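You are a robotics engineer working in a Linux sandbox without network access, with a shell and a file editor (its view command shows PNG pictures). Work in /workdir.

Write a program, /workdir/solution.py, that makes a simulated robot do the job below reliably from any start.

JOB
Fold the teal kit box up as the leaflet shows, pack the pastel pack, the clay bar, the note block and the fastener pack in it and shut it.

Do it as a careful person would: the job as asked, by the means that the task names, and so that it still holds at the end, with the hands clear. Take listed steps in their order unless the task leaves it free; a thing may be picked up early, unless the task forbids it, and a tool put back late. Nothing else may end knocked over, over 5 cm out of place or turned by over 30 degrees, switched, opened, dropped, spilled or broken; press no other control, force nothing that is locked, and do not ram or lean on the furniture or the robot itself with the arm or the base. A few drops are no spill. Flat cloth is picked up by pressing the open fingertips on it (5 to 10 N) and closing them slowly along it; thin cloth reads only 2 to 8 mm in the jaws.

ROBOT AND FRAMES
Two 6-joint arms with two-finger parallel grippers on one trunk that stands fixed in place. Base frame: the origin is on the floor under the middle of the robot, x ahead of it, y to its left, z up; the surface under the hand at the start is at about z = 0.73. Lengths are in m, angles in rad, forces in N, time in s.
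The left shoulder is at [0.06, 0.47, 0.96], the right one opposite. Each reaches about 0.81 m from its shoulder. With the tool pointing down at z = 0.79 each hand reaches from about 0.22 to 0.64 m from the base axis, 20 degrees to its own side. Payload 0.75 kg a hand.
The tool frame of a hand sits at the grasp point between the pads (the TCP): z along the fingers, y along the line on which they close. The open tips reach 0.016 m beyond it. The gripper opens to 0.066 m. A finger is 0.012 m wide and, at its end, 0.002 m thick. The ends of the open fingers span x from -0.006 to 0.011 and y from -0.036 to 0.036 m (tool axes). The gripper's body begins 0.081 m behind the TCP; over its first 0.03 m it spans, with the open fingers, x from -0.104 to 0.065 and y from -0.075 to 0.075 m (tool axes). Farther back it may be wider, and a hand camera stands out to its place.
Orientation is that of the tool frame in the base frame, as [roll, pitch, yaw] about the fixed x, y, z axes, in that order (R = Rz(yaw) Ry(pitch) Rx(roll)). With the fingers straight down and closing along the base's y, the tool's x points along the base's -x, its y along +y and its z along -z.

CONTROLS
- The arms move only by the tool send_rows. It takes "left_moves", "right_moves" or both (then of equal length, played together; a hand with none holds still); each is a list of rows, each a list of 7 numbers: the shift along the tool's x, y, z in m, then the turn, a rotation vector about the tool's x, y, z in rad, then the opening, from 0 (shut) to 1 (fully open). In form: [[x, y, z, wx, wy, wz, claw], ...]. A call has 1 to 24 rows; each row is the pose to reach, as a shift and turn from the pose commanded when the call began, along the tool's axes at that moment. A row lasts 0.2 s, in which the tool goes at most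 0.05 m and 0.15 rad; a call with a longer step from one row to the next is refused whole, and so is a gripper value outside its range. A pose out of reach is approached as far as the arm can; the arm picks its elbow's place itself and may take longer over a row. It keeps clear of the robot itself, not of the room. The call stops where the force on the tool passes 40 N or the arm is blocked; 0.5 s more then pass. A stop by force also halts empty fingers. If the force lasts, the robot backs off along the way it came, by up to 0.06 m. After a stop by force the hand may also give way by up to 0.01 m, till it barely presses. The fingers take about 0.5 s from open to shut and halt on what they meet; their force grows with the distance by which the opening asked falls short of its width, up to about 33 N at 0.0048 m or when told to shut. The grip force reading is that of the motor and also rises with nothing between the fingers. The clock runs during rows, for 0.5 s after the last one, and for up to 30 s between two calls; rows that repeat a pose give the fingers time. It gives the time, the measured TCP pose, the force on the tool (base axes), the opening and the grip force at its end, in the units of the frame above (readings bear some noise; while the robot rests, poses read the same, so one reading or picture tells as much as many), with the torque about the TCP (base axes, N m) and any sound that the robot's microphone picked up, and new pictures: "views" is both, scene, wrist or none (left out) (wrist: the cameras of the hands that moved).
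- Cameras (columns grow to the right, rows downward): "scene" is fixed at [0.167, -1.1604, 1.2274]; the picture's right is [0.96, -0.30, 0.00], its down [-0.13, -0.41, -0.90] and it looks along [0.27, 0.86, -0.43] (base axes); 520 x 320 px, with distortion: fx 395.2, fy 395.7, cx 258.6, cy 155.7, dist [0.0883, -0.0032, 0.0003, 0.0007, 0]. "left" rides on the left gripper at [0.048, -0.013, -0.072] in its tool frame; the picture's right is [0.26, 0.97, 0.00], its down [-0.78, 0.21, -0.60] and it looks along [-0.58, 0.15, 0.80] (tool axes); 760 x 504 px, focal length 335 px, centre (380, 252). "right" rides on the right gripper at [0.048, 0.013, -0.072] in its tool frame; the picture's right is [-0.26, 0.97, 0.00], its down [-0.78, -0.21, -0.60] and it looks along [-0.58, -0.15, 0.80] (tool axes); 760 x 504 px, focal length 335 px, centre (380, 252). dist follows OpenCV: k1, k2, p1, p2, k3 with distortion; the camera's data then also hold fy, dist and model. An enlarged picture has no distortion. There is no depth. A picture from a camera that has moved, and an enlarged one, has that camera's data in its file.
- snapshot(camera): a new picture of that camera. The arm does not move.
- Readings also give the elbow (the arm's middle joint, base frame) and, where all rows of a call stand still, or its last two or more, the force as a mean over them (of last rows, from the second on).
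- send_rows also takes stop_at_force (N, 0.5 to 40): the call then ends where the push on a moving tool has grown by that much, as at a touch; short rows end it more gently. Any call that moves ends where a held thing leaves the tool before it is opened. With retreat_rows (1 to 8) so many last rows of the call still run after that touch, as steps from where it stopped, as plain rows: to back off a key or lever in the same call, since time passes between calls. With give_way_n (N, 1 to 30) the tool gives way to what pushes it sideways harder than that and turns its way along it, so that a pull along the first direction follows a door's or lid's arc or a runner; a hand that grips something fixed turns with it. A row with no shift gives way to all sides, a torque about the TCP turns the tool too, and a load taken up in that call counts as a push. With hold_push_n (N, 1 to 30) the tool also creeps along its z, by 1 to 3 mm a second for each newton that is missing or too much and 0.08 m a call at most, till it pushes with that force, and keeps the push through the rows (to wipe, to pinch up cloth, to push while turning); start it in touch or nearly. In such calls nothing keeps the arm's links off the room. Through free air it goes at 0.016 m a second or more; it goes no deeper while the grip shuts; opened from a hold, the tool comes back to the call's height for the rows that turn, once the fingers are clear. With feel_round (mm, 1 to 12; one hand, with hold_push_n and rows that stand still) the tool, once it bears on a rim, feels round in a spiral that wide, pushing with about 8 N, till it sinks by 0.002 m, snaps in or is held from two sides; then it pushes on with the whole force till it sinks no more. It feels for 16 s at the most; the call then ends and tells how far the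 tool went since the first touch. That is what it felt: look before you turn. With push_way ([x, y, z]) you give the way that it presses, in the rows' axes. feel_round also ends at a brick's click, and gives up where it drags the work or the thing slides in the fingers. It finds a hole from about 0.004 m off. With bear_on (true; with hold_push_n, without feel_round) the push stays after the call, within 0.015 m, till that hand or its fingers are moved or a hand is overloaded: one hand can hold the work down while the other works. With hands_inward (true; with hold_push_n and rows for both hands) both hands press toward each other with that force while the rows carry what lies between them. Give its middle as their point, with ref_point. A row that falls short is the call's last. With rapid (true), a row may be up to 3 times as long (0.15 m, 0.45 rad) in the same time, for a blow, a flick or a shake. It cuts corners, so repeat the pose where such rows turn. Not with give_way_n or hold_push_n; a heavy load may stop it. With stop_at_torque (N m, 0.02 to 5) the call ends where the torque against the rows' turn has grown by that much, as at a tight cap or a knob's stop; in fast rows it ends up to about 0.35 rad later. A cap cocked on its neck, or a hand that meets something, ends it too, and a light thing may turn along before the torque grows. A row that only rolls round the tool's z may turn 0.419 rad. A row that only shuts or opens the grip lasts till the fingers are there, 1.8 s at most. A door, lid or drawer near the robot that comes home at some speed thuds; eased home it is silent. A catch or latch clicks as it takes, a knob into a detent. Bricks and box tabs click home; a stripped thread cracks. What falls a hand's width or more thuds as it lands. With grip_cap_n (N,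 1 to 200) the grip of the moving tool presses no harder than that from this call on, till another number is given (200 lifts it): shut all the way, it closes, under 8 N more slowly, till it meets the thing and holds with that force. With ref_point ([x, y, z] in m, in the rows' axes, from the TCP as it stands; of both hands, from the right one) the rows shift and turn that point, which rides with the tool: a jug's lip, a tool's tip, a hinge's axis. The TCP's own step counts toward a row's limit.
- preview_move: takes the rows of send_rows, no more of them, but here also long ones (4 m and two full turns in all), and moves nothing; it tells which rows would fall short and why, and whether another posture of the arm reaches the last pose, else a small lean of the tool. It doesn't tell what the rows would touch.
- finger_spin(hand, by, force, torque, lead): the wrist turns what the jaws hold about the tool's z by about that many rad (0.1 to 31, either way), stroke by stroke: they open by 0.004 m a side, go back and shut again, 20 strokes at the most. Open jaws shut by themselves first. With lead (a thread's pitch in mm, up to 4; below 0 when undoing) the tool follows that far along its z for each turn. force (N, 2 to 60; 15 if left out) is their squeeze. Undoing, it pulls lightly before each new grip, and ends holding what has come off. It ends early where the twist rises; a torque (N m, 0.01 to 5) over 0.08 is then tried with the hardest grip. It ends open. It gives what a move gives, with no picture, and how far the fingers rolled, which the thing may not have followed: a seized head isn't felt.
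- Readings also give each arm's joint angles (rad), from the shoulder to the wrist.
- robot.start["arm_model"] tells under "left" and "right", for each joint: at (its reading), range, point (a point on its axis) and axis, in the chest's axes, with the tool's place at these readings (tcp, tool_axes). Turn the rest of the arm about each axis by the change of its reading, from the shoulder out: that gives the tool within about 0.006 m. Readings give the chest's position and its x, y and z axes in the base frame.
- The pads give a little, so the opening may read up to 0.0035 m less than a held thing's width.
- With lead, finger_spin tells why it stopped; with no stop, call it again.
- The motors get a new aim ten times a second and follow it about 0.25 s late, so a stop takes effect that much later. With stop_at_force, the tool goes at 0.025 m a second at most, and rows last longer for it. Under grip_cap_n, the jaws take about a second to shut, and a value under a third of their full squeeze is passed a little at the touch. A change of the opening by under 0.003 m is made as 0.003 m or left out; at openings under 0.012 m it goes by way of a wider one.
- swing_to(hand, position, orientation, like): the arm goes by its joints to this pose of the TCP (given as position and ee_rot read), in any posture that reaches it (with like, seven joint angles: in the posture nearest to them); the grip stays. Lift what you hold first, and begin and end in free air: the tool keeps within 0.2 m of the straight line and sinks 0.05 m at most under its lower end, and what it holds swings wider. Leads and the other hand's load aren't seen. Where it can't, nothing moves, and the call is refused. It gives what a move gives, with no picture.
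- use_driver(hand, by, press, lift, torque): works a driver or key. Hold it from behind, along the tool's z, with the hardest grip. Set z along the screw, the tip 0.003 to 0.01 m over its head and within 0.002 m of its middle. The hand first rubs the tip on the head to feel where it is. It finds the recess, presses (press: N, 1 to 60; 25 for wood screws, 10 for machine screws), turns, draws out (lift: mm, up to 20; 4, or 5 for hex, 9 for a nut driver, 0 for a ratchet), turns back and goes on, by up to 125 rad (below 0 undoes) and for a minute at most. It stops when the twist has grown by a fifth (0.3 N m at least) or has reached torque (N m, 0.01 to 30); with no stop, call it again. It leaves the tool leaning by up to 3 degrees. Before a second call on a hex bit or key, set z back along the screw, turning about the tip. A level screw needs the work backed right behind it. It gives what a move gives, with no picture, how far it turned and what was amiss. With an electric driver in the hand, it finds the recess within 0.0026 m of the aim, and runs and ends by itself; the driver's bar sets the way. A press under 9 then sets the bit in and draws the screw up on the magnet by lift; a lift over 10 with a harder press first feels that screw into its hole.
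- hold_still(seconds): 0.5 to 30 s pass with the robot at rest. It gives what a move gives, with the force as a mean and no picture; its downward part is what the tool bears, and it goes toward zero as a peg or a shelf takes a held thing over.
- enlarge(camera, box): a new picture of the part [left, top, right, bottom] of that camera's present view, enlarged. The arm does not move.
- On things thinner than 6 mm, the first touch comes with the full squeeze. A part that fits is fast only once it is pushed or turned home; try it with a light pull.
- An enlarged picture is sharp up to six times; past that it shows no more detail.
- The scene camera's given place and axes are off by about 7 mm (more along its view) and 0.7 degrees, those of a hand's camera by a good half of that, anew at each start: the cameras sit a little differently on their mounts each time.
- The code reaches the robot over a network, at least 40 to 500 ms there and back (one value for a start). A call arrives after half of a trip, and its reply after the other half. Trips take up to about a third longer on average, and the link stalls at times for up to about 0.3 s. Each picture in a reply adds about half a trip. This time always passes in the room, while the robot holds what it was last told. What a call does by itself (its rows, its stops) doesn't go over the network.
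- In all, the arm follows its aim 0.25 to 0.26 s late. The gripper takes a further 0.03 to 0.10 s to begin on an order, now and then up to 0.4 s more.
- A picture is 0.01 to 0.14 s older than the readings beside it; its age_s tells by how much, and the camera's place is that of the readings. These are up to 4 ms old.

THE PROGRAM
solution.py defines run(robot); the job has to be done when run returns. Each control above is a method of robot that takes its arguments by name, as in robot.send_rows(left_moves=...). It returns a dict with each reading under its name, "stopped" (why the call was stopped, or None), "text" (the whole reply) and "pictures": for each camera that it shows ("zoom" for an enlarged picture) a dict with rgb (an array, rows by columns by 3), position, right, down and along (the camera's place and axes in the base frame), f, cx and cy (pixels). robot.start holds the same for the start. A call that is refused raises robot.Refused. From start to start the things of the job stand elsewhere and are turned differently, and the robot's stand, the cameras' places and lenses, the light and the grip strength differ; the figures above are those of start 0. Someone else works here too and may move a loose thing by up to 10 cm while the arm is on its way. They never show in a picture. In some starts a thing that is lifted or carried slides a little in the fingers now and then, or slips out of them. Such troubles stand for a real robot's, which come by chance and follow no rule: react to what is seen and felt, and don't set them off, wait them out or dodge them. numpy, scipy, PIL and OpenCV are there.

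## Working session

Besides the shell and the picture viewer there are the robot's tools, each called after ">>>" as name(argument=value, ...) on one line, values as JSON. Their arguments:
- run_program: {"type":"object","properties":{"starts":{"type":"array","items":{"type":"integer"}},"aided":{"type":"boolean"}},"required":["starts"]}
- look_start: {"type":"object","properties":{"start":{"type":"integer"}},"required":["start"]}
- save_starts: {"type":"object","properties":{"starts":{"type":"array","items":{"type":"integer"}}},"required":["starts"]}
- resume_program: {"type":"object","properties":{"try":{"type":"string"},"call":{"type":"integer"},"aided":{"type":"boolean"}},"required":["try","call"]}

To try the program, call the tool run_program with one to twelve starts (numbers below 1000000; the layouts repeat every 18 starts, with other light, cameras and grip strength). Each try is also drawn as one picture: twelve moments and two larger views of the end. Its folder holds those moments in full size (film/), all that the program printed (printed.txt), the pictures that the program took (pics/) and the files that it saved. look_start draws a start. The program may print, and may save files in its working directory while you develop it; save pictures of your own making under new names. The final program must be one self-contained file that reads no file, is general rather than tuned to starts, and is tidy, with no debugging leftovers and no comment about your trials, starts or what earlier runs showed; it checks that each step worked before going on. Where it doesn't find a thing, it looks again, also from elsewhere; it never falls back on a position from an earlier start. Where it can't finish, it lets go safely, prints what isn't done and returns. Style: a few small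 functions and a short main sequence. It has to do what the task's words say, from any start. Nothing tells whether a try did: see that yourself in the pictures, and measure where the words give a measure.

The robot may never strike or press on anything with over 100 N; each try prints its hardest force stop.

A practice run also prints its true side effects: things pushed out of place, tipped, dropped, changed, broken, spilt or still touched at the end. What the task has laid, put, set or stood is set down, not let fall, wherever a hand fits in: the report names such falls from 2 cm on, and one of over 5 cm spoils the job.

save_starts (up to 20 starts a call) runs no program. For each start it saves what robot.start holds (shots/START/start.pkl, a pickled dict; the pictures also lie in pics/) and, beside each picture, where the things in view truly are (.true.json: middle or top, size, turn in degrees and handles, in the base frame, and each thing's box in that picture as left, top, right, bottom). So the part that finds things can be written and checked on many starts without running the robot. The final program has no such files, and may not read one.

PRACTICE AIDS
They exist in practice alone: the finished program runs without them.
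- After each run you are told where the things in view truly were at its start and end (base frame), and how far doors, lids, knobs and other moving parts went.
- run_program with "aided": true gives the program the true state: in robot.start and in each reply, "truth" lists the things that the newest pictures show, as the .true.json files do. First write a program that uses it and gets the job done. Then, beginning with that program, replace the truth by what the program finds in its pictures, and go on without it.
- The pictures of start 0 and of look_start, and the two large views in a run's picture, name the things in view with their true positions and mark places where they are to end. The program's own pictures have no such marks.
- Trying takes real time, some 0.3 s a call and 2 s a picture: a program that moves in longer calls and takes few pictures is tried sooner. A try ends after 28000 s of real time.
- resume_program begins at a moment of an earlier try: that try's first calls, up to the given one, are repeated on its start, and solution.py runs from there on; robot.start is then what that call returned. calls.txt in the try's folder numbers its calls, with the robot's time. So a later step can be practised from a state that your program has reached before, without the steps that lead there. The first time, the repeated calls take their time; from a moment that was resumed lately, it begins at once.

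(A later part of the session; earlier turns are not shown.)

View /workdir/m5.png

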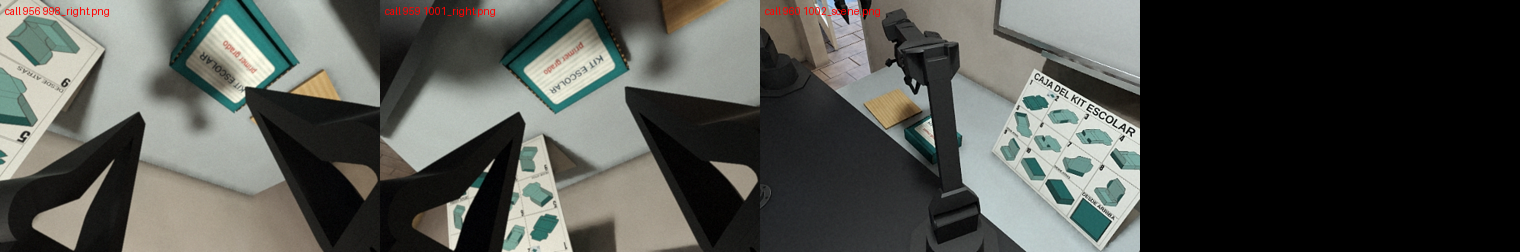

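View /workdir/m1.png

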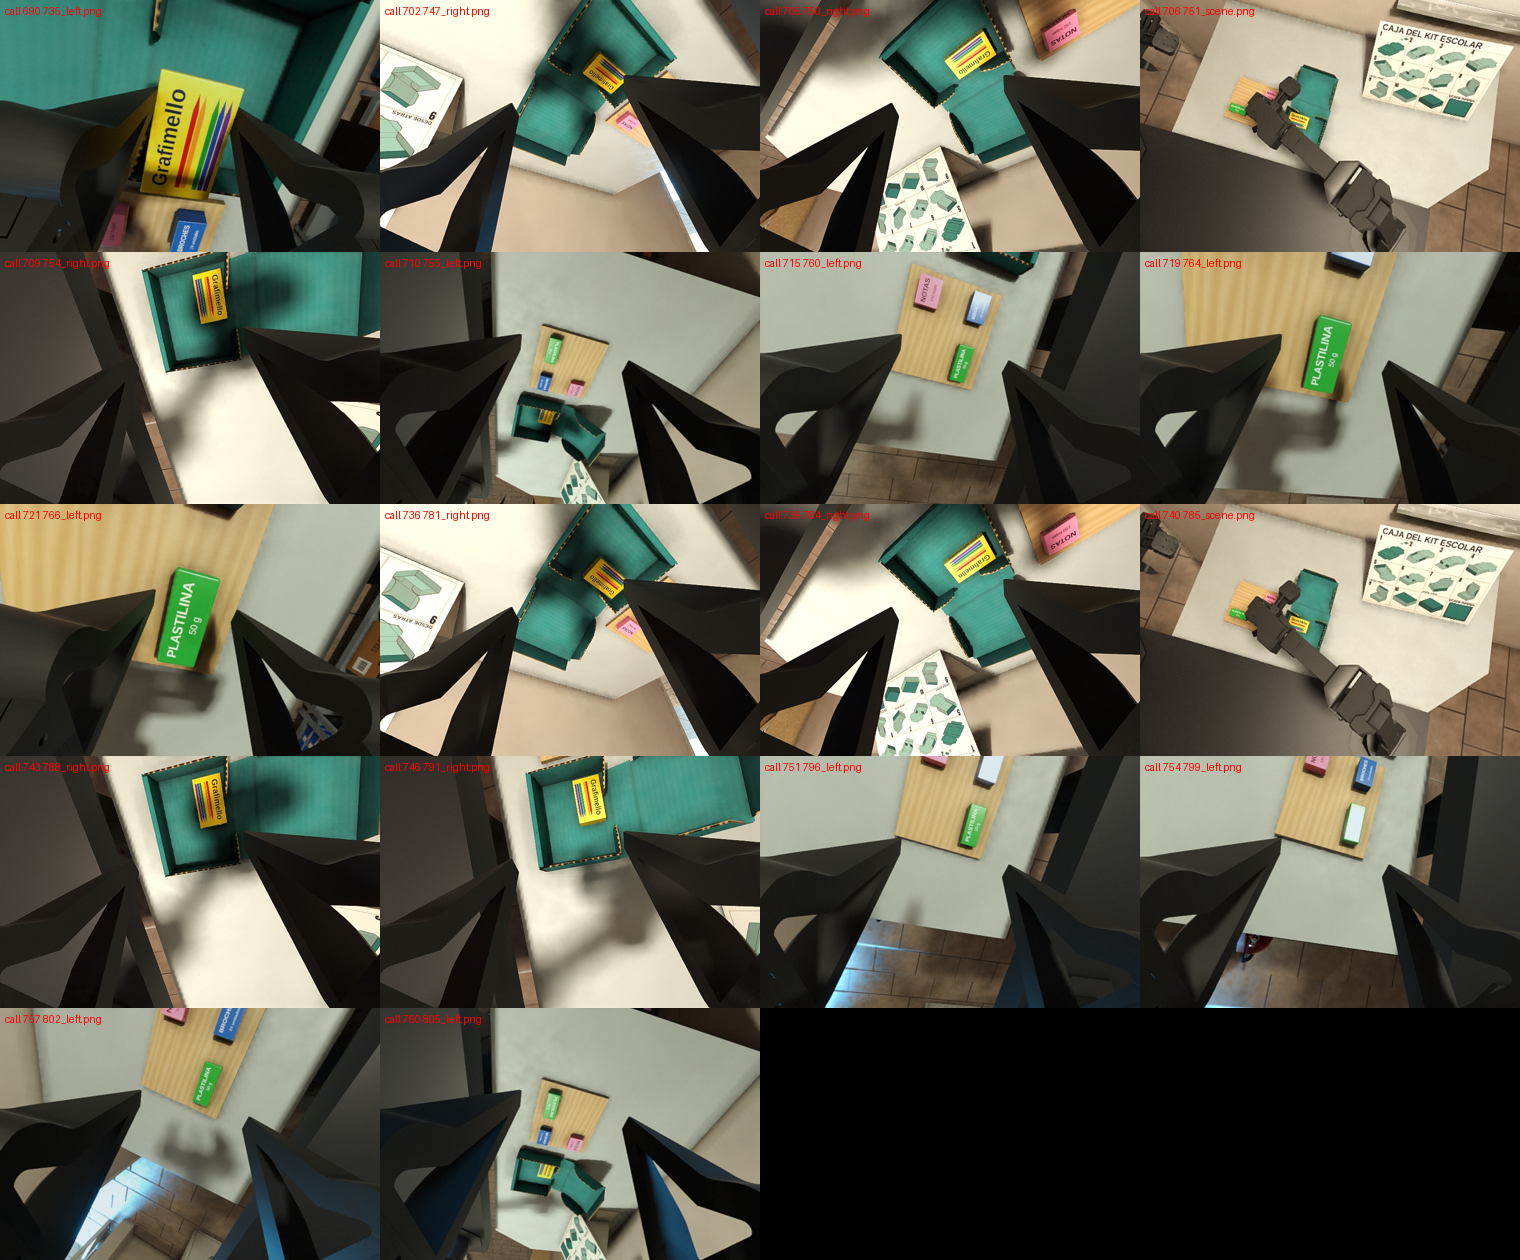

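View /workdir/m2.png

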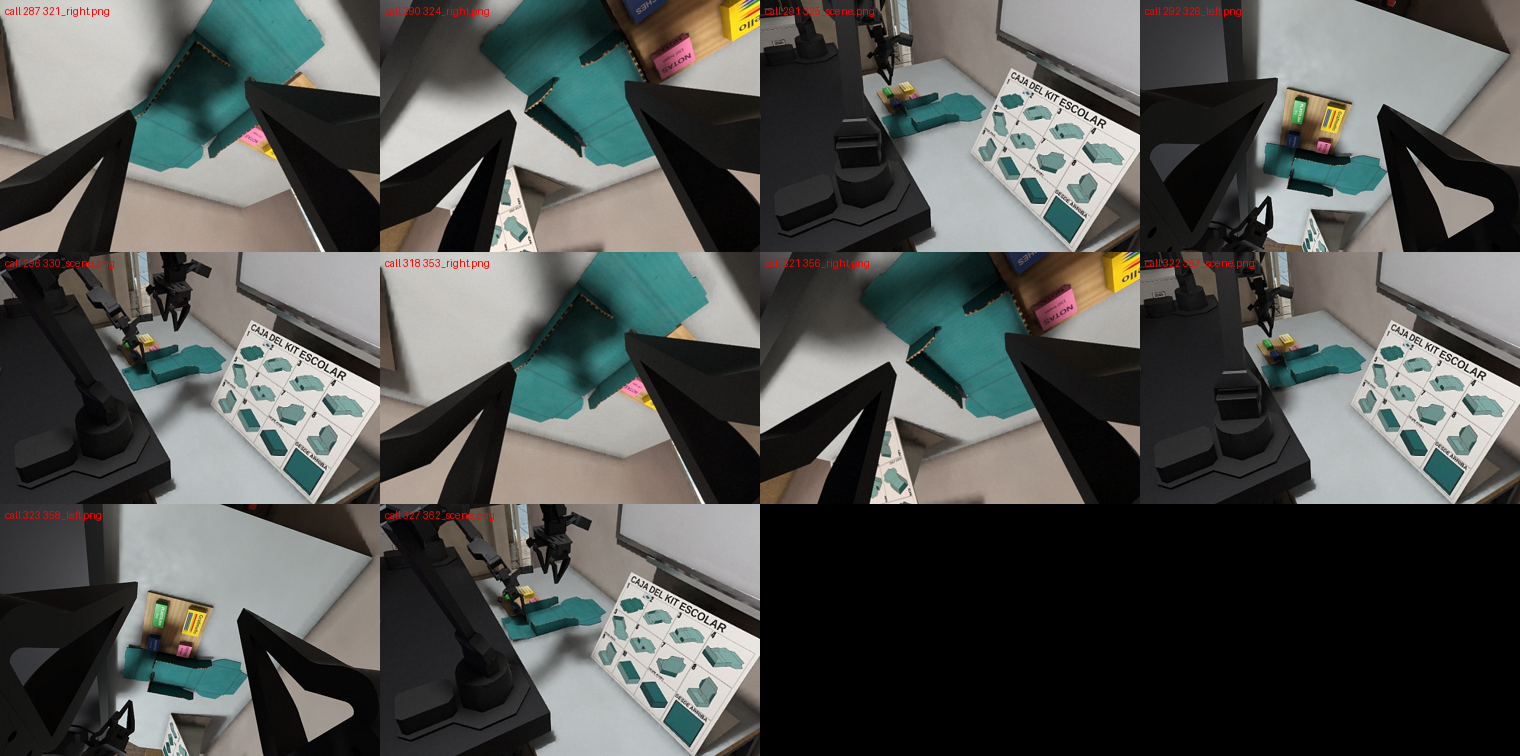

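View /workdir/m3.png

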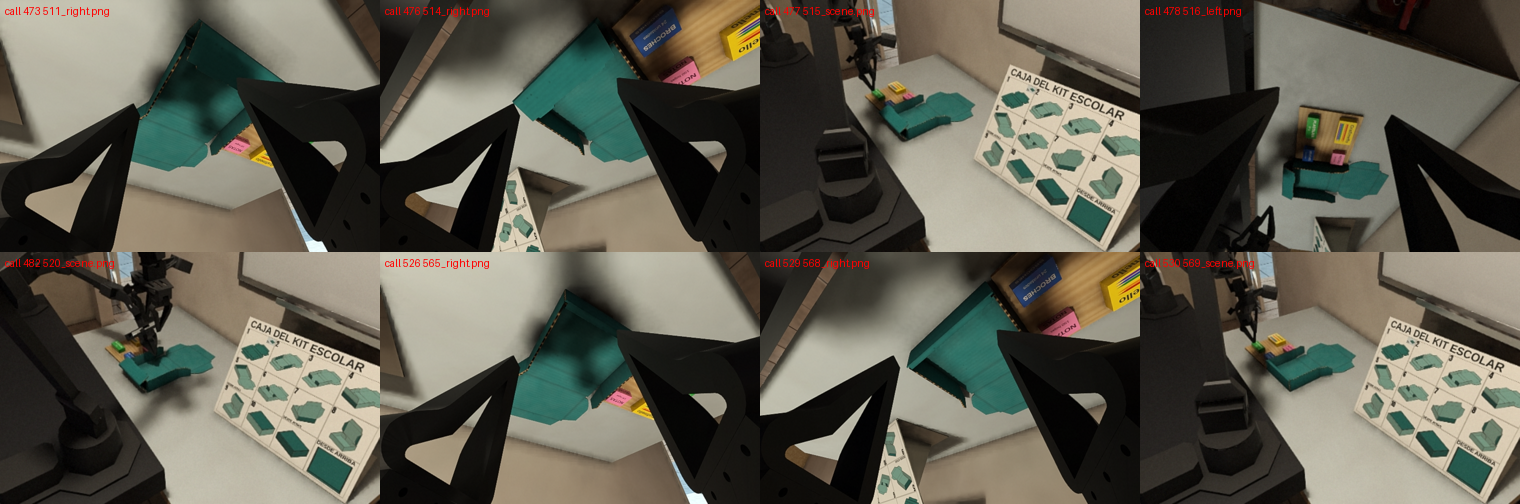

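View /workdir/m4.png

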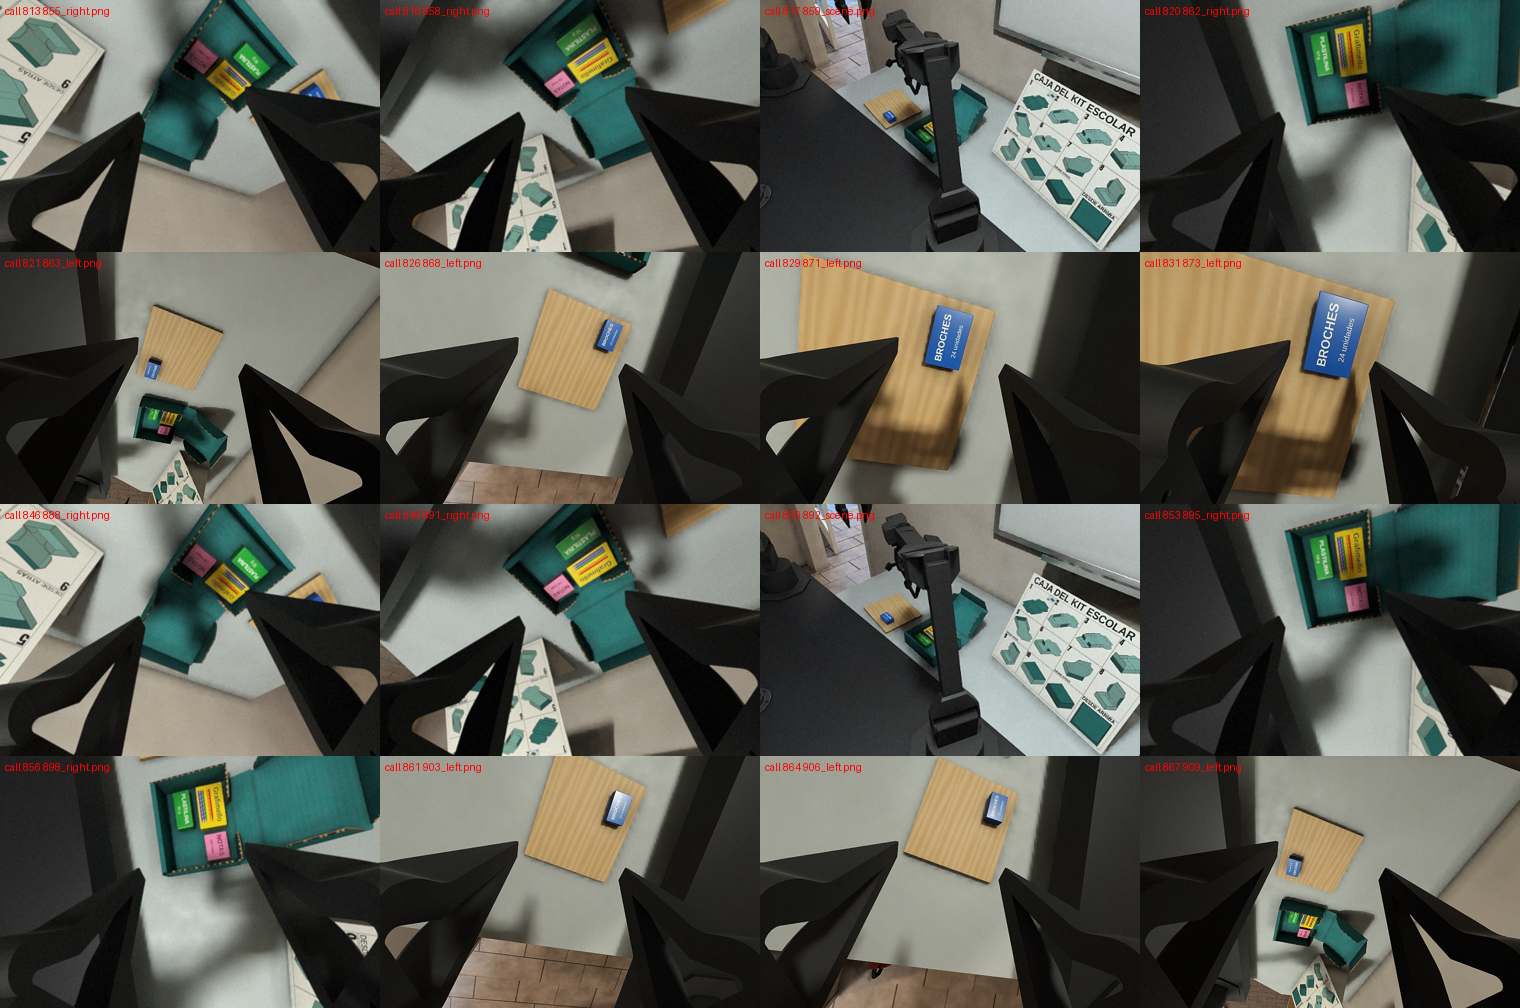

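```bash
cd /workdir && grep -nE "open\(|np\.load|np\.save|imwrite|imread|pickle|truth|\bos\.|sys\.|print\(|DEBUG|debug|trial|start [0-9]|earlier|TODO" solution.py; echo ---; grep -nE "^import|^from" solution.py; echo ---; python3 -m pyflakes solution.py 2>&1 | head; echo ---; tail -75 solution.py
```

```text
1589:        print(f"Stopped: {error}. Not done: {'; '.join(step.words for step in todo)}.")
---
2:from collections import namedtuple
3:from contextlib import suppress
4:from functools import partial
6:import cv2
7:import numpy as np
8:from scipy.spatial.transform import Rotation
---
python3.13: No module named pyflakes
---
SIDES = {1: Station(310, -125, 0, 17), -1: Station(310, -125, 0, 6)}
EARS, FRONT, BACK = Station(375, -102, 0, 7), Station(375, -104, 4.5, 6), Station(329, -100, 0, 9)
HANDED = {1: "left", -1: "right"}
LID = {"back": (0, 90), "lid": (-12, 96)}


def folded_to(*least):
    return lambda hands, box: all(box.fold(name) > angle for name, angle in least)


def ear_step(name, station, action):
    return Step(f"turn in the {HANDED[name[1]]} {name[0]}", station, action, {name: (-42, 96)}, folded_to((name, 76)))


STEPS = [
    *[Step(f"fold up the {HANDED[s]} side", SIDES[s], partial(fold_side, s=s),
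           {("side", s): (0, 100), ("front ear", s): (-42, 0), ("back ear", s): (-42, 0)}, folded_to((("side", s), 76)))
      for s in (-1, 1)],
    *[ear_step(("front ear", s), EARS, partial(twist_ear, end=-1, s=s)) for s in (1, -1)],
    Step("crease the front wall", EARS, crease_front, {"front": (0, 90)}, folded_to(("front", 15))),
    Step("raise the front wall", FRONT, raise_front, {"front": (0, 90)}, folded_to(("front", 40))),
    Step("lock the front wall", FRONT, lock_front, {"front": (0, 90), "top": (0, 96), "inner": (0, 102)},
         lambda hands, box: hands.clicks > 0 and box.fold("front") > 80),
    ear_step(("back ear", 1), BACK, push_ear),
    ear_step(("back ear", -1), BACK, partial(twist_ear, end=1, s=-1)),
    Step("crease the back wall", BACK, crease_back, {"back": (0, 60), "lid": (-10, 20)}, folded_to(("back", 10))),
    Step("raise the back wall", BACK, raise_back, LID, folded_to(("back", 35), ("lid", 10))),
    *[Step(f"fold the {HANDED[s]} wing", BACK, partial(fold_wing, s=s), {**LID, ("wing", s): (0, 110)},
           folded_to((("wing", s), 82))) for s in (-1, 1)],
    Step("fold the flap", BACK, fold_flap, {**LID, "flap": (0, 100)}, folded_to(("flap", 50))),
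    Step("press the front wall home", BACK, press_front, {}, folded_to(("front", 80))),
    *[Step(f"pack the {good.name}", BACK, partial(pack, good=good), {}, partial(is_packed, good=good)) for good in GOODS],
    Step("shut the lid", BACK, shut, LID, lambda hands, box: box.fold("back") + box.fold("lid") > 175),
]


def carry_out(hands, box, step):
    """Works at a step, and looks, until it is done; gives the box as it is then."""
    reason = "it does not stay so"
    for _ in range(7):
        try:
            box = bring(hands, box, step.station)
            park(hands, hands.right)
            box = step.action(hands, box)
        except (Failed, hands.robot.Refused) as error:
            reason = str(error)
            withdraw(hands)
        box = observe(hands, box, step.loose)
        if step.is_done(hands, box):
            return box
    raise Failed(reason)


def begin(hands):
    """Finds the blank and calibrates on it; a blank that was moved meanwhile calls for another go."""
    hands.realign()
    for tries_left in (2, 1, 0):
        try:
            return observe(hands, survey(hands), {})
        except Failed:
            if not tries_left:
                raise


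def run(robot):
    hands, todo = Hands(robot), list(STEPS)
    try:
        box = begin(hands)
        while todo:
            box = carry_out(hands, box, todo[0])
            todo.pop(0)
        park(hands, hands.right)
    except (Failed, robot.Refused) as error:
        withdraw(hands)
        print(f"Stopped: {error}. Not done: {'; '.join(step.words for step in todo)}.")
```

>>> run_program(starts=[4020,4021,4022,4023,4024,4025])

```text
start 4020: the program ran to its end; ended at 1569 s after 836 calls; force stops 0; side effects: none; picture: runs/086_start4020/film.png
truly, at the start (base frame, m): teal kit box middle [0.308, -0.13, 0.731], turned -83.0 degrees; pastel pack middle [0.387, 0.17, 0.747], turned -95.0 degrees; teal kit box inside top [0.309, -0.129, 0.733], turned -83.0 degrees; clay bar middle [0.298, 0.179, 0.748], turned -95.0 degrees; note block middle [0.378, 0.068, 0.747], turned -95.0 degrees; fastener pack middle [0.288, 0.076, 0.748], turned -95.0 degrees; teal kit box front wall middle [0.22, -0.14, 0.731], turned to -0.0 degrees (shut 90.0, open 0.0); teal kit box left side middle [0.296, -0.027, 0.731], turned to 0.0 degrees (shut 90.0, open 0.0); teal kit box left front ear middle [0.206, -0.038, 0.731], turned to -0.0 degrees (shut 90.0, open 0.0); teal kit box wall top middle [0.195, -0.143, 0.731], turned to -0.0 degrees (shut 90.0, open 0.0); teal kit box inner wall middle [0.171, -0.145, 0.731], turned to 0.0 degrees (shut 90.0, open 0.0); school goods board middle [0.339, 0.13, 0.734], turned -95.0 degrees; teal kit box back wall middle [0.395, -0.119, 0.731], turned to -0.0 degrees (shut 90.0, open 0.0); teal kit box left back ear middle [0.383, -0.017, 0.731], turned to 0.0 degrees (shut 90.0, open 0.0); teal kit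 box right side middle [0.319, -0.232, 0.731], turned to 0.0 degrees (shut 90.0, open 0.0); teal kit box right front ear middle [0.23, -0.242, 0.731], turned to -0.0 degrees (shut 90.0, open 0.0)
truly, at the end (base frame, m): teal kit box middle [0.325, -0.107, 0.731], turned -93.0 degrees; pastel pack middle [0.36, -0.084, 0.741], turned -93.0 degrees; teal kit box inside top [0.327, -0.107, 0.733], turned -93.0 degrees; clay bar middle [0.306, -0.077, 0.742], turned -93.0 degrees; note block middle [0.349, -0.15, 0.741], turned -94.0 degrees; fastener pack middle [0.301, -0.151, 0.742], turned -94.0 degrees; teal kit box right lid wing middle [0.326, -0.184, 0.757], turned to 92.2 degrees (shut 90.0, open 0.0); teal kit box right side middle [0.321, -0.188, 0.753], turned to 91.1 degrees (shut 90.0, open 0.0); school goods board middle [0.339, 0.13, 0.734], turned -95.0 degrees; teal kit box right back ear middle [0.386, -0.167, 0.752], turned to 89.4 degrees (shut 90.0, open 0.0); kit box leaflet middle [0.561, -0.512, 0.863], turned -99.0 degrees; teal kit box lid middle [0.332, -0.108, 0.773], turned to 94.1 degrees (shut 90.0, open 0.0); teal kit box wall top middle [0.261, -0.104, 0.775], turned to 85.9 degrees (shut 90.0, open 0.0); teal kit box lid flap middle [0.27, -0.105, 0.755], turned to 85.4 degrees (shut 90.0, open 0.0); teal kit box inner wall middle [0.265, -0.105, 0.754], turned to 93.1 degrees (shut 90.0, open 0.0); teal kit box front wall middle [0.258, -0.104, 0.753], turned to 89.3 degrees (shut 90.0, open 0.0)
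truly, parts that move: teal kit box front wall turns from 90 (shut) to 0 (open) degrees: -0 at the start, -0 to 90.6 on the way, 89.3 at the end; teal kit box left side turns from 90 (shut) to 0 (open) degrees: 0 at the start, 0 to 152 on the way, 89.5 at the end; teal kit box left front ear turns from 90 (shut) to 0 (open) degrees: -0 at the start, -50.2 to 149.1 on the way, 89.5 at the end; teal kit box wall top turns from 90 (shut) to 0 (open) degrees: -0 at the start, -0 to 98 on the way, 85.9 at the end; teal kit box inner wall turns from 90 (shut) to 0 (open) degrees: 0 at the start, 0 to 110.9 on the way, 93.1 at the end; teal kit box back wall turns from 90 (shut) to 0 (open) degrees: -0 at the start, -2.7 to 90.6 on the way, 87.2 at the end; teal kit box left back ear turns from 90 (shut) to 0 (open) degrees: 0 at the start, -50.2 to 157.5 on the way, 89.8 at the end; teal kit box right side turns from 90 (shut) to 0 (open) degrees: 0 at the start, 0 to 148.9 on the way, 91.1 at the end

start 4021: the program ran to its end; ended at 1634 s after 922 calls; force stops 0; side effects: none; picture: runs/086_start4021/film.png
truly, at the start (base frame, m): teal kit box middle [0.335, -0.153, 0.731], turned -84.0 degrees; pastel pack middle [0.423, 0.202, 0.747], turned -82.0 degrees; teal kit box inside top [0.337, -0.152, 0.733], turned -84.0 degrees; clay bar middle [0.333, 0.19, 0.748], turned -82.0 degrees; note block middle [0.436, 0.1, 0.747], turned -82.0 degrees; fastener pack middle [0.347, 0.088, 0.748], turned -82.0 degrees; school goods board middle [0.384, 0.151, 0.734], turned -82.0 degrees; teal kit box front wall middle [0.248, -0.162, 0.731], turned to -0.0 degrees (shut 90.0, open 0.0); teal kit box left side middle [0.325, -0.05, 0.731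], turned to 0.0 degrees (shut 90.0, open 0.0); teal kit box back wall middle [0.423, -0.143, 0.731], turned to -0.0 degrees (shut 90.0, open 0.0); teal kit box wall top middle [0.223, -0.164, 0.731], turned to -0.0 degrees (shut 90.0, open 0.0); teal kit box left front ear middle [0.235, -0.06, 0.731], turned to -0.0 degrees (shut 90.0, open 0.0); teal kit box right side middle [0.346, -0.255, 0.731], turned to 0.0 degrees (shut 90.0, open 0.0); teal kit box inner wall middle [0.198, -0.167, 0.731], turned to -0.0 degrees (shut 90.0, open 0.0); teal kit box left back ear middle [0.412, -0.041, 0.731], turned to 0.0 degrees (shut 90.0, open 0.0); teal kit box right front ear middle [0.256, -0.265, 0.731], turned to -0.0 degrees (shut 90.0, open 0.0)
truly, at the end (base frame, m): teal kit box middle [0.32, -0.107, 0.731], turned -93.0 degrees; pastel pack middle [0.352, -0.074, 0.741], turned -92.0 degrees; teal kit box inside top [0.321, -0.107, 0.733], turned -93.0 degrees; clay bar middle [0.3, -0.075, 0.742], turned -92.0 degrees; note block middle [0.346, -0.152, 0.741], turned -93.0 degrees; fastener pack middle [0.296, -0.15, 0.742], turned -93.0 degrees; school goods board middle [0.384, 0.151, 0.734], turned -82.0 degrees; teal kit box right lid wing middle [0.32, -0.183, 0.757], turned to 92.4 degrees (shut 90.0, open 0.0); teal kit box right side middle [0.315, -0.188, 0.753], turned to 91.6 degrees (shut 90.0, open 0.0); teal kit box right back ear middle [0.38, -0.167, 0.752], turned to 89.4 degrees (shut 90.0, open 0.0); teal kit box wall top middle [0.256, -0.104, 0.775], turned to 89.3 degrees (shut 90.0, open 0.0); teal kit box lid middle [0.327, -0.107, 0.773], turned to 94.5 degrees (shut 90.0, open 0.0); teal kit box lid flap middle [0.264, -0.104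, 0.754], turned to 85.0 degrees (shut 90.0, open 0.0); teal kit box inner wall middle [0.26, -0.104, 0.753], turned to 89.8 degrees (shut 90.0, open 0.0); teal kit box front wall middle [0.253, -0.103, 0.753], turned to 89.3 degrees (shut 90.0, open 0.0); teal kit box back wall middle [0.387, -0.11, 0.753], turned to 87.2 degrees (shut 90.0, open 0.0)
truly, parts that move: teal kit box front wall turns from 90 (shut) to 0 (open) degrees: -0 at the start, -0.1 to 90.7 on the way, 89.3 at the end; teal kit box left side turns from 90 (shut) to 0 (open) degrees: 0 at the start, 0 to 147.7 on the way, 89.6 at the end; teal kit box back wall turns from 90 (shut) to 0 (open) degrees: -0 at the start, -1.8 to 90.6 on the way, 87.2 at the end; teal kit box wall top turns from 90 (shut) to 0 (open) degrees: -0 at the start, -0 to 98.1 on the way, 89.3 at the end; teal kit box left front ear turns from 90 (shut) to 0 (open) degrees: -0 at the start, -33 to 148.2 on the way, 89.5 at the end; teal kit box right side turns from 90 (shut) to 0 (open) degrees: 0 at the start, 0 to 152.9 on the way, 91.6 at the end; teal kit box inner wall turns from 90 (shut) to 0 (open) degrees: -0 at the start, -0 to 110.1 on the way, 89.8 at the end; teal kit box left back ear turns from 90 (shut) to 0 (open) degrees: 0 at the start, -32.9 to 154.8 on the way, 89.3 at the end

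start 4022: the program ran to its end; ended at 1632 s after 862 calls; force stops 0; side effects: none; picture: runs/086_start4022/film.png
truly, at the start (base frame, m): teal kit box middle [0.321, -0.14, 0.731], turned -86.0 degrees; pastel pack middle [0.421, 0.206, 0.747], turned -84.0 degrees; teal kit box inside top [0.323, -0.14, 0.733], turned -86.0 degrees; clay bar middle [0.332, 0.197, 0.748], turned -84.0 degrees; note block middle [0.432, 0.104, 0.747], turned -84.0 degrees; fastener pack middle [0.342, 0.094, 0.748], turned -84.0 degrees; school goods board middle [0.381, 0.157, 0.734], turned -84.0 degrees; teal kit box left side middle [0.313, -0.037, 0.731], turned to 0.0 degrees (shut 90.0, open 0.0); teal kit box back wall middle [0.409, -0.134, 0.731], turned to -0.0 degrees (shut 90.0, open 0.0); teal kit box left back ear middle [0.401, -0.031, 0.731], turned to 0.0 degrees (shut 90.0, open 0.0); teal kit box front wall middle [0.233, -0.147, 0.731], turned to -0.0 degrees (shut 90.0, open 0.0); teal kit box right side middle [0.329, -0.243, 0.731], turned to 0.0 degrees (shut 90.0, open 0.0); teal kit box right back ear middle [0.416, -0.236, 0.731], turned to 0.0 degrees (shut 90.0, open 0.0); teal kit box lid middle [0.492, -0.128, 0.731], turned to -0.0 degrees (shut 90.0, open 0.0); teal kit box right front ear middle [0.239, -0.25, 0.731], turned to -0.0 degrees (shut 90.0, open 0.0); teal kit box left lid wing middle [0.488, -0.035, 0.731], turned to 0.0 degrees (shut 90.0, open 0.0)
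truly, at the end (base frame, m): teal kit box middle [0.327, -0.1, 0.731], turned -95.0 degrees; pastel pack middle [0.361, -0.074, 0.741], turned -94.0 degrees; teal kit box inside top [0.329, -0.1, 0.733], turned -95.0 degrees; clay bar middle [0.307, -0.069, 0.742], turned -95.0 degrees; note block middle [0.353, -0.148, 0.741], turned -95.0 degrees; fastener pack middle [0.304, -0.142, 0.742], turned -95.0 degrees; school goods board middle [0.381, 0.157, 0.734], turned -84.0 degrees; teal kit box right lid wing middle [0.325, -0.177, 0.758], turned to 91.8 degrees (shut 90.0, open 0.0); teal kit box right side middle [0.32, -0.181, 0.753], turned to 91.6 degrees (shut 90.0, open 0.0); kit box leaflet middle [0.526, -0.526, 0.863], turned -85.0 degrees; teal kit box right back ear middle [0.385, -0.162, 0.752], turned to 89.4 degrees (shut 90.0, open 0.0); teal kit box lid middle [0.334, -0.101, 0.774], turned to 93.5 degrees (shut 90.0, open 0.0); teal kit box wall top middle [0.264, -0.095, 0.774], turned to 91.6 degrees (shut 90.0, open 0.0); teal kit box lid flap middle [0.272, -0.096, 0.756], turned to 86.0 degrees (shut 90.0, open 0.0); teal kit box inner wall middle [0.267, -0.095, 0.753], turned to 87.4 degrees (shut 90.0, open 0.0); teal kit box front wall middle [0.26, -0.095, 0.753], turned to 89.3 degrees (shut 90.0, open 0.0)
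truly, parts that move: teal kit box left side turns from 90 (shut) to 0 (open) degrees: 0 at the start, 0 to 154.9 on the way, 91.1 at the end; teal kit box back wall turns from 90 (shut) to 0 (open) degrees: -0 at the start, -3.6 to 90.6 on the way, 87.1 at the end; teal kit box left back ear turns from 90 (shut) to 0 (open) degrees: 0 at the start, -60 to 160.5 on the way, 89.6 at the end; teal kit box front wall turns from 90 (shut) to 0 (open) degrees: -0 at the start, -0.1 to 90.7 on the way, 89.3 at the end; teal kit box right side turns from 90 (shut) to 0 (open) degrees: 0 at the start, 0 to 156.6 on the way, 91.6 at the end; teal kit box right back ear turns from 90 (shut) to 0 (open) degrees: 0 at the start, -65.9 to 148.9 on the way, 89.4 at the end; teal kit box lid turns from 90 (shut) to 0 (open) degrees: -0 at the start, -0.1 to 93.5 on the way, 93.5 at the end; teal kit box right front ear turns from 90 (shut) to 0 (open) degrees: -0 at the start, -65.9 to 148.3 on the way, 89.6 at the end

start 4023: the program ran to its end; ended at 1765 s after 972 calls; force stops 0; side effects: none; picture: runs/086_start4023/film.png
truly, at the start (base frame, m): teal kit box middle [0.325, -0.136, 0.731], turned -95.0 degrees; pastel pack middle [0.431, 0.127, 0.747], turned -98.0 degrees; teal kit box inside top [0.327, -0.136, 0.733], turned -95.0 degrees; clay bar middle [0.342, 0.139, 0.748], turned -98.0 degrees; note block middle [0.417, 0.025, 0.747], turned -98.0 degrees; fastener pack middle [0.328, 0.037, 0.748], turned -98.0 degrees; school goods board middle [0.38, 0.088, 0.734], turned -98.0 degrees; teal kit box back wall middle [0.413, -0.143, 0.731], turned to -0.0 degrees (shut 90.0, open 0.0); teal kit box front wall middle [0.237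, -0.129, 0.731], turned to -0.0 degrees (shut 90.0, open 0.0); teal kit box right side middle [0.317, -0.239, 0.731], turned to 0.0 degrees (shut 90.0, open 0.0); teal kit box left side middle [0.333, -0.033, 0.731], turned to 0.0 degrees (shut 90.0, open 0.0); teal kit box wall top middle [0.212, -0.127, 0.731], turned to -0.0 degrees (shut 90.0, open 0.0); teal kit box right back ear middle [0.404, -0.245, 0.731], turned to 0.0 degrees (shut 90.0, open 0.0); teal kit box right front ear middle [0.227, -0.231, 0.731], turned to -0.0 degrees (shut 90.0, open 0.0); teal kit box inner wall middle [0.188, -0.125, 0.731], turned to -0.0 degrees (shut 90.0, open 0.0); teal kit box left back ear middle [0.421, -0.04, 0.731], turned to 0.0 degrees (shut 90.0, open 0.0)
truly, at the end (base frame, m): teal kit box middle [0.327, -0.116, 0.731], turned -89.0 degrees; pastel pack middle [0.357, -0.087, 0.741], turned -89.0 degrees; teal kit box inside top [0.329, -0.116, 0.733], turned -89.0 degrees; clay bar middle [0.306, -0.086, 0.742], turned -90.0 degrees; note block middle [0.354, -0.161, 0.741], turned -90.0 degrees; fastener pack middle [0.307, -0.158, 0.742], turned -89.0 degrees; teal kit box right side middle [0.328, -0.198, 0.753], turned to 90.3 degrees (shut 90.0, open 0.0); teal kit box right lid wing middle [0.333, -0.193, 0.757], turned to 91.9 degrees (shut 90.0, open 0.0); kit box leaflet middle [0.533, -0.525, 0.863], turned -109.0 degrees; teal kit box right back ear middle [0.391, -0.173, 0.753], turned to 89.4 degrees (shut 90.0, open 0.0); teal kit box wall top middle [0.263, -0.117, 0.775], turned to 89.5 degrees (shut 90.0, open 0.0); school goods board middle [0.381, 0.091, 0.734], turned -97.0 degrees; teal kit box lid middle [0.334, -0.116, 0.773],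 turned to 94.5 degrees (shut 90.0, open 0.0); teal kit box lid flap middle [0.272, -0.117, 0.754], turned to 85.1 degrees (shut 90.0, open 0.0); teal kit box inner wall middle [0.267, -0.117, 0.753], turned to 89.6 degrees (shut 90.0, open 0.0); teal kit box front wall middle [0.26, -0.117, 0.753], turned to 89.3 degrees (shut 90.0, open 0.0)
truly, parts that move: teal kit box back wall turns from 90 (shut) to 0 (open) degrees: -0 at the start, -2.2 to 90.6 on the way, 87.2 at the end; teal kit box front wall turns from 90 (shut) to 0 (open) degrees: -0 at the start, -0.1 to 90.9 on the way, 89.3 at the end; teal kit box right side turns from 90 (shut) to 0 (open) degrees: 0 at the start, 0 to 137.6 on the way, 90.3 at the end; teal kit box left side turns from 90 (shut) to 0 (open) degrees: 0 at the start, 0 to 151.5 on the way, 90.6 at the end; teal kit box wall top turns from 90 (shut) to 0 (open) degrees: -0 at the start, -0 to 98.4 on the way, 89.5 at the end; teal kit box right back ear turns from 90 (shut) to 0 (open) degrees: 0 at the start, -4.4 to 149.3 on the way, 89.4 at the end; teal kit box right front ear turns from 90 (shut) to 0 (open) degrees: -0 at the start, -4.2 to 148.8 on the way, 89.5 at the end; teal kit box inner wall turns from 90 (shut) to 0 (open) degrees: -0 at the start, -0 to 109.3 on the way, 89.6 at the end

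start 4024: the program ran to its end; ended at 1714 s after 918 calls; force stops 0; side effects: none; picture: runs/086_start4024/film.png
truly, at the start (base frame, m): teal kit box middle [0.357, -0.181, 0.731], turned -70.0 degrees; pastel pack middle [0.419, 0.13, 0.747], turned -94.0 degrees; teal kit box inside top [0.359, -0.181, 0.733], turned -70.0 degrees; clay bar middle [0.329, 0.137, 0.748], turned -94.0 degrees; note block middle [0.411, 0.028, 0.747], turned -94.0 degrees; fastener pack middle [0.321, 0.034, 0.748], turned -94.0 degrees; school goods board middle [0.37, 0.089, 0.734], turned -94.0 degrees; teal kit box left back ear middle [0.404, -0.055, 0.731], turned to 0.0 degrees (shut 90.0, open 0.0); teal kit box left lid wing middle [0.489, -0.035, 0.731], turned to 0.0 degrees (shut 90.0, open 0.0); teal kit box right side middle [0.392, -0.278, 0.731], turned to 0.0 degrees (shut 90.0, open 0.0); teal kit box front wall middle [0.274, -0.212, 0.731], turned to -0.0 degrees (shut 90.0, open 0.0); teal kit box right front ear middle [0.307, -0.309, 0.731], turned to -0.0 degrees (shut 90.0, open 0.0); teal kit box wall top middle [0.251, -0.22, 0.731], turned to -0.0 degrees (shut 90.0, open 0.0); teal kit box inner wall middle [0.228, -0.228, 0.731], turned to 0.0 degrees (shut 90.0, open 0.0); teal kit box back wall middle [0.44, -0.151, 0.731], turned to -0.0 degrees (shut 90.0, open 0.0); teal kit box left side middle [0.322, -0.084, 0.731], turned to 0.0 degrees (shut 90.0, open 0.0)
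truly, at the end (base frame, m): teal kit box middle [0.337, -0.104, 0.731], turned -91.0 degrees; pastel pack middle [0.368, -0.077, 0.741], turned -91.0 degrees; teal kit box inside top [0.339, -0.104, 0.733], turned -91.0 degrees; clay bar middle [0.317, -0.072, 0.742], turned -91.0 degrees; note block middle [0.359, -0.146, 0.741], turned -93.0 degrees; fastener pack middle [0.367, 0.039, 0.755], turned -99.0 degrees; teal kit box right side middle [0.336, -0.185, 0.753], turned to 91.6 degrees (shut 90.0, open 0.0); teal kit box right lid wing middle [0.488, -0.183, 0.792], turned to 92.2 degrees (shut 90.0, open 0.0); teal kit box right back ear middle [0.402, -0.161, 0.752], turned to 85.4 degrees (shut 90.0, open 0.0); teal kit box wall top middle [0.274, -0.103, 0.774], turned to 92.8 degrees (shut 90.0, open 0.0); teal kit box inner wall middle [0.278, -0.103, 0.753], turned to 86.2 degrees (shut 90.0, open 0.0); teal kit box front wall middle [0.271, -0.103, 0.753], turned to 89.3 degrees (shut 90.0, open 0.0); kit box leaflet middle [0.547, -0.553, 0.863], turned -92.0 degrees; teal kit box back wall middle [0.425, -0.105, 0.737], turned to 14.6 degrees (shut 90.0, open 0.0); teal kit box lid middle [0.496, -0.107, 0.778], turned to 20.5 degrees (shut 90.0, open 0.0); teal kit box lid flap middle [0.544, -0.107, 0.83], turned to 63.3 degrees (shut 90.0, open 0.0)
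truly, parts that move: teal kit box left back ear turns from 90 (shut) to 0 (open) degrees: 0 at the start, -36.5 to 160.3 on the way, 94.9 at the end; teal kit box left lid wing turns from 90 (shut) to 0 (open) degrees: 0 at the start, -0.3 to 154.3 on the way, 92.3 at the end; teal kit box right side turns from 90 (shut) to 0 (open) degrees: 0 at the start, 0 to 155 on the way, 91.6 at the end; teal kit box front wall turns from 90 (shut) to 0 (open) degrees: -0 at the start, -0.2 to 90.7 on the way, 89.3 at the end; teal kit box right front ear turns from 90 (shut) to 0 (open) degrees: -0 at the start, -60.5 to 148.4 on the way, 89.6 at the end; teal kit box wall top turns from 90 (shut) to 0 (open) degrees: -0 at the start, -0 to 94.2 on the way, 92.8 at the end; teal kit box inner wall turns from 90 (shut) to 0 (open) degrees: 0 at the start, 0 to 111.6 on the way, 86.2 at the end; teal kit box back wall turns from 90 (shut) to 0 (open) degrees: -0 at the start, -2.3 to 90.6 on the way, 14.6 at the end
Stopped: the fastener pack is not found. Not done: pack the fastener pack; shut the lid.

start 4025: the program ran to its end; ended at 1721 s after 864 calls; force stops 0; side effects: none; picture: runs/086_start4025/film.png
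truly, at the start (base frame, m): teal kit box middle [0.328, -0.143, 0.731], turned -92.0 degrees; pastel pack middle [0.387, 0.188, 0.747], turned -91.0 degrees; teal kit box inside top [0.329, -0.143, 0.733], turned -92.0 degrees; clay bar middle [0.297, 0.189, 0.748], turned -91.0 degrees; note block middle [0.386, 0.085, 0.747], turned -91.0 degrees; fastener pack middle [0.296, 0.086, 0.748], turned -91.0 degrees; school goods board middle [0.341, 0.143, 0.734], turned -91.0 degrees; teal kit box left front ear middle [0.24, -0.038, 0.731], turned to -0.0 degrees (shut 90.0, open 0.0); teal kit box left side middle [0.33, -0.04, 0.731], turned to 0.0 degrees (shut 90.0, open 0.0); teal kit box front wall middle [0.239, -0.141, 0.731], turned to -0.0 degrees (shut 90.0, open 0.0); teal kit box wall top middle [0.215, -0.14, 0.731], turned to -0.0 degrees (shut 90.0, open 0.0); teal kit box inner wall middle [0.19, -0.139, 0.731], turned to 0.0 degrees (shut 90.0, open 0.0); teal kit box left back ear middle [0.418, -0.043, 0.731], turned to 0.0 degrees (shut 90.0, open 0.0); teal kit box back wall middle [0.416, -0.146, 0.731], turned to -0.0 degrees (shut 90.0, open 0.0); teal kit box right front ear middle [0.235, -0.244, 0.731], turned to -0.0 degrees (shut 90.0, open 0.0); teal kit box right side middle [0.325, -0.246, 0.731], turned to 0.0 degrees (shut 90.0, open 0.0)
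truly, at the end (base frame, m): teal kit box middle [0.325, -0.105, 0.731], turned -95.0 degrees; pastel pack middle [0.355, -0.08, 0.741], turned -94.0 degrees; teal kit box inside top [0.327, -0.105, 0.733], turned -95.0 degrees; clay bar middle [0.306, -0.075, 0.742], turned -95.0 degrees; note block middle [0.351, -0.155, 0.741], turned -95.0 degrees; fastener pack middle [0.3, -0.148, 0.742], turned -95.0 degrees; kit box leaflet middle [0.508, -0.503, 0.863], turned -90.0 degrees; school goods board middle [0.341, 0.143, 0.734], turned -91.0 degrees; teal kit box right side middle [0.318, -0.187, 0.753], turned to 90.1 degrees (shut 90.0, open 0.0); teal kit box right lid wing middle [0.323, -0.182, 0.756], turned to 92.4 degrees (shut 90.0, open 0.0); teal kit box right back ear middle [0.383, -0.168, 0.753], turned to 89.4 degrees (shut 90.0, open 0.0); teal kit box lid middle [0.332, -0.106, 0.772], turned to 94.7 degrees (shut 90.0, open 0.0); teal kit box wall top middle [0.262, -0.1, 0.775], turned to 90.6 degrees (shut 90.0, open 0.0); teal kit box lid flap middle [0.27, -0.101, 0.753], turned to 84.8 degrees (shut 90.0, open 0.0); teal kit box inner wall middle [0.265, -0.1, 0.753], turned to 88.5 degrees (shut 90.0, open 0.0); teal kit box front wall middle [0.258, -0.1, 0.753], turned to 89.3 degrees (shut 90.0, open 0.0)
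truly, parts that move: teal kit box left front ear turns from 90 (shut) to 0 (open) degrees: -0 at the start, -31.5 to 148.8 on the way, 89.5 at the end; teal kit box left side turns from 90 (shut) to 0 (open) degrees: 0 at the start, 0 to 147.3 on the way, 89.9 at the end; teal kit box front wall turns from 90 (shut) to 0 (open) degrees: -0 at the start, -0.1 to 90.7 on the way, 89.3 at the end; teal kit box wall top turns from 90 (shut) to 0 (open) degrees: -0 at the start, -0 to 98.1 on the way, 90.6 at the end; teal kit box inner wall turns from 90 (shut) to 0 (open) degrees: 0 at the start, 0 to 111.3 on the way, 88.5 at the end; teal kit box left back ear turns from 90 (shut) to 0 (open) degrees: 0 at the start, -31.5 to 161.3 on the way, 90.4 at the end; teal kit box back wall turns from 90 (shut) to 0 (open) degrees: -0 at the start, -2 to 90.6 on the way, 87.3 at the end; teal kit box right front ear turns from 90 (shut) to 0 (open) degrees: -0 at the start, -48.6 to 147.9 on the way, 89.5 at the end
```

```bash
cd /workdir; python3 dev/seq.py runs/086_*; awk '{print}' runs/086_start4024/calls.txt | sed -n '770,850p' | awk '{printf "%s:%s:%s  ", $1,$2,$4} END{print ""}'; python3 dev/seq.py runs/086_start4024 755 850 m1.png; ls src; wc -l src/*; cat build.sh final.sh
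```

```text
770:1473.6:send_rows  771:1478.2:send_rows  772:1478.3:snapshot  773:1478.6:snapshot  774:1480.0:send_rows  775:1482.7:send_rows  776:1484.4:send_rows  777:1485.9:send_rows  778:1487.4:send_rows  779:1488.4:swing_to  780:1489.3:swing_to  781:1494.8:send_rows  782:1495.9:send_rows  783:1496.1:snapshot  784:1499.5:send_rows  785:1500.6:send_rows  786:1500.8:snapshot  787:1501.7:snapshot  788:1505.2:send_rows  789:1506.3:send_rows  790:1506.5:snapshot  791:1507.0:snapshot  792:1511.1:send_rows  793:1516.6:send_rows  794:1518.5:send_rows  795:1519.5:send_rows  796:1519.7:snapshot  797:1521.4:send_rows  798:1522.5:send_rows  799:1522.7:snapshot  800:1524.4:send_rows  801:1525.4:send_rows  802:1525.6:snapshot  803:1527.3:send_rows  804:1528.4:send_rows  805:1528.5:snapshot  806:1531.0:send_rows  807:1532.1:send_rows  808:1532.3:snapshot  809:1534.0:send_rows  810:1535.1:send_rows  811:1535.3:snapshot  812:1541.0:send_rows  813:1543.2:send_rows  814:1547.2:send_rows  815:1548.3:send_rows  816:1548.5:snapshot  817:1550.1:send_rows  818:1551.2:send_rows  819:1551.4:snapshot  820:1555.9:send_rows  821:1561.4:send_rows  822:1563.4:send_rows  823:1564.5:send_rows  824:1564.7:snapshot  825:1566.3:send_rows  826:1567.4:send_rows  827:1567.6:snapshot  828:1570.2:send_rows  829:1571.3:send_rows  830:1571.5:snapshot  831:1573.1:send_rows  832:1574.2:send_rows  833:1574.4:snapshot  834:1577.2:send_rows  835:1578.3:send_rows  836:1578.5:snapshot  837:1581.0:send_rows  838:1582.1:send_rows  839:1582.3:snapshot  840:1585.2:send_rows  841:1586.2:send_rows  842:1586.4:snapshot  843:1592.1:send_rows  844:1594.0:send_rows  845:1597.9:send_rows  846:1599.1:send_rows  847:1599.3:snapshot  848:1600.9:send_rows  849:1602.0:send_rows  850:1602.2:snapshot  
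10_core.py
20_box.py
30_vision.py
40_survey.py
45_track.py
47_goods.py
50_moves.py
55_fold.py
60_pack.py
70_main.py
  324 src/10_core.py
  107 src/20_box.py
  190 src/30_vision.py
   60 src/40_survey.py
  116 src/45_track.py
   72 src/47_goods.py
  186 src/50_moves.py
  353 src/55_fold.py
  133 src/60_pack.py
   83 src/70_main.py
 1624 total
#!/bin/bash
# usage: build.sh experiment.py [checkpoint.pkl|-] [UPTO]
cd /workdir; cat src/*.py dev/debug.py > solution.py
if [ -n "$2" -a "$2" != "-" ]; then echo "CK='$(base64 -w0 $2)'" >> solution.py; fi
if [ -n "$3" ]; then echo "UPTO=$3" >> solution.py; fi
cat $1 >> solution.py; python3 -m py_compile solution.py
#!/bin/bash
# builds the tidy solution.py from src/
cd /workdir; cat src/*.py | grep -v -E "DEBUG|REP\(" > solution.py; python3 -m py_compile solution.py
```

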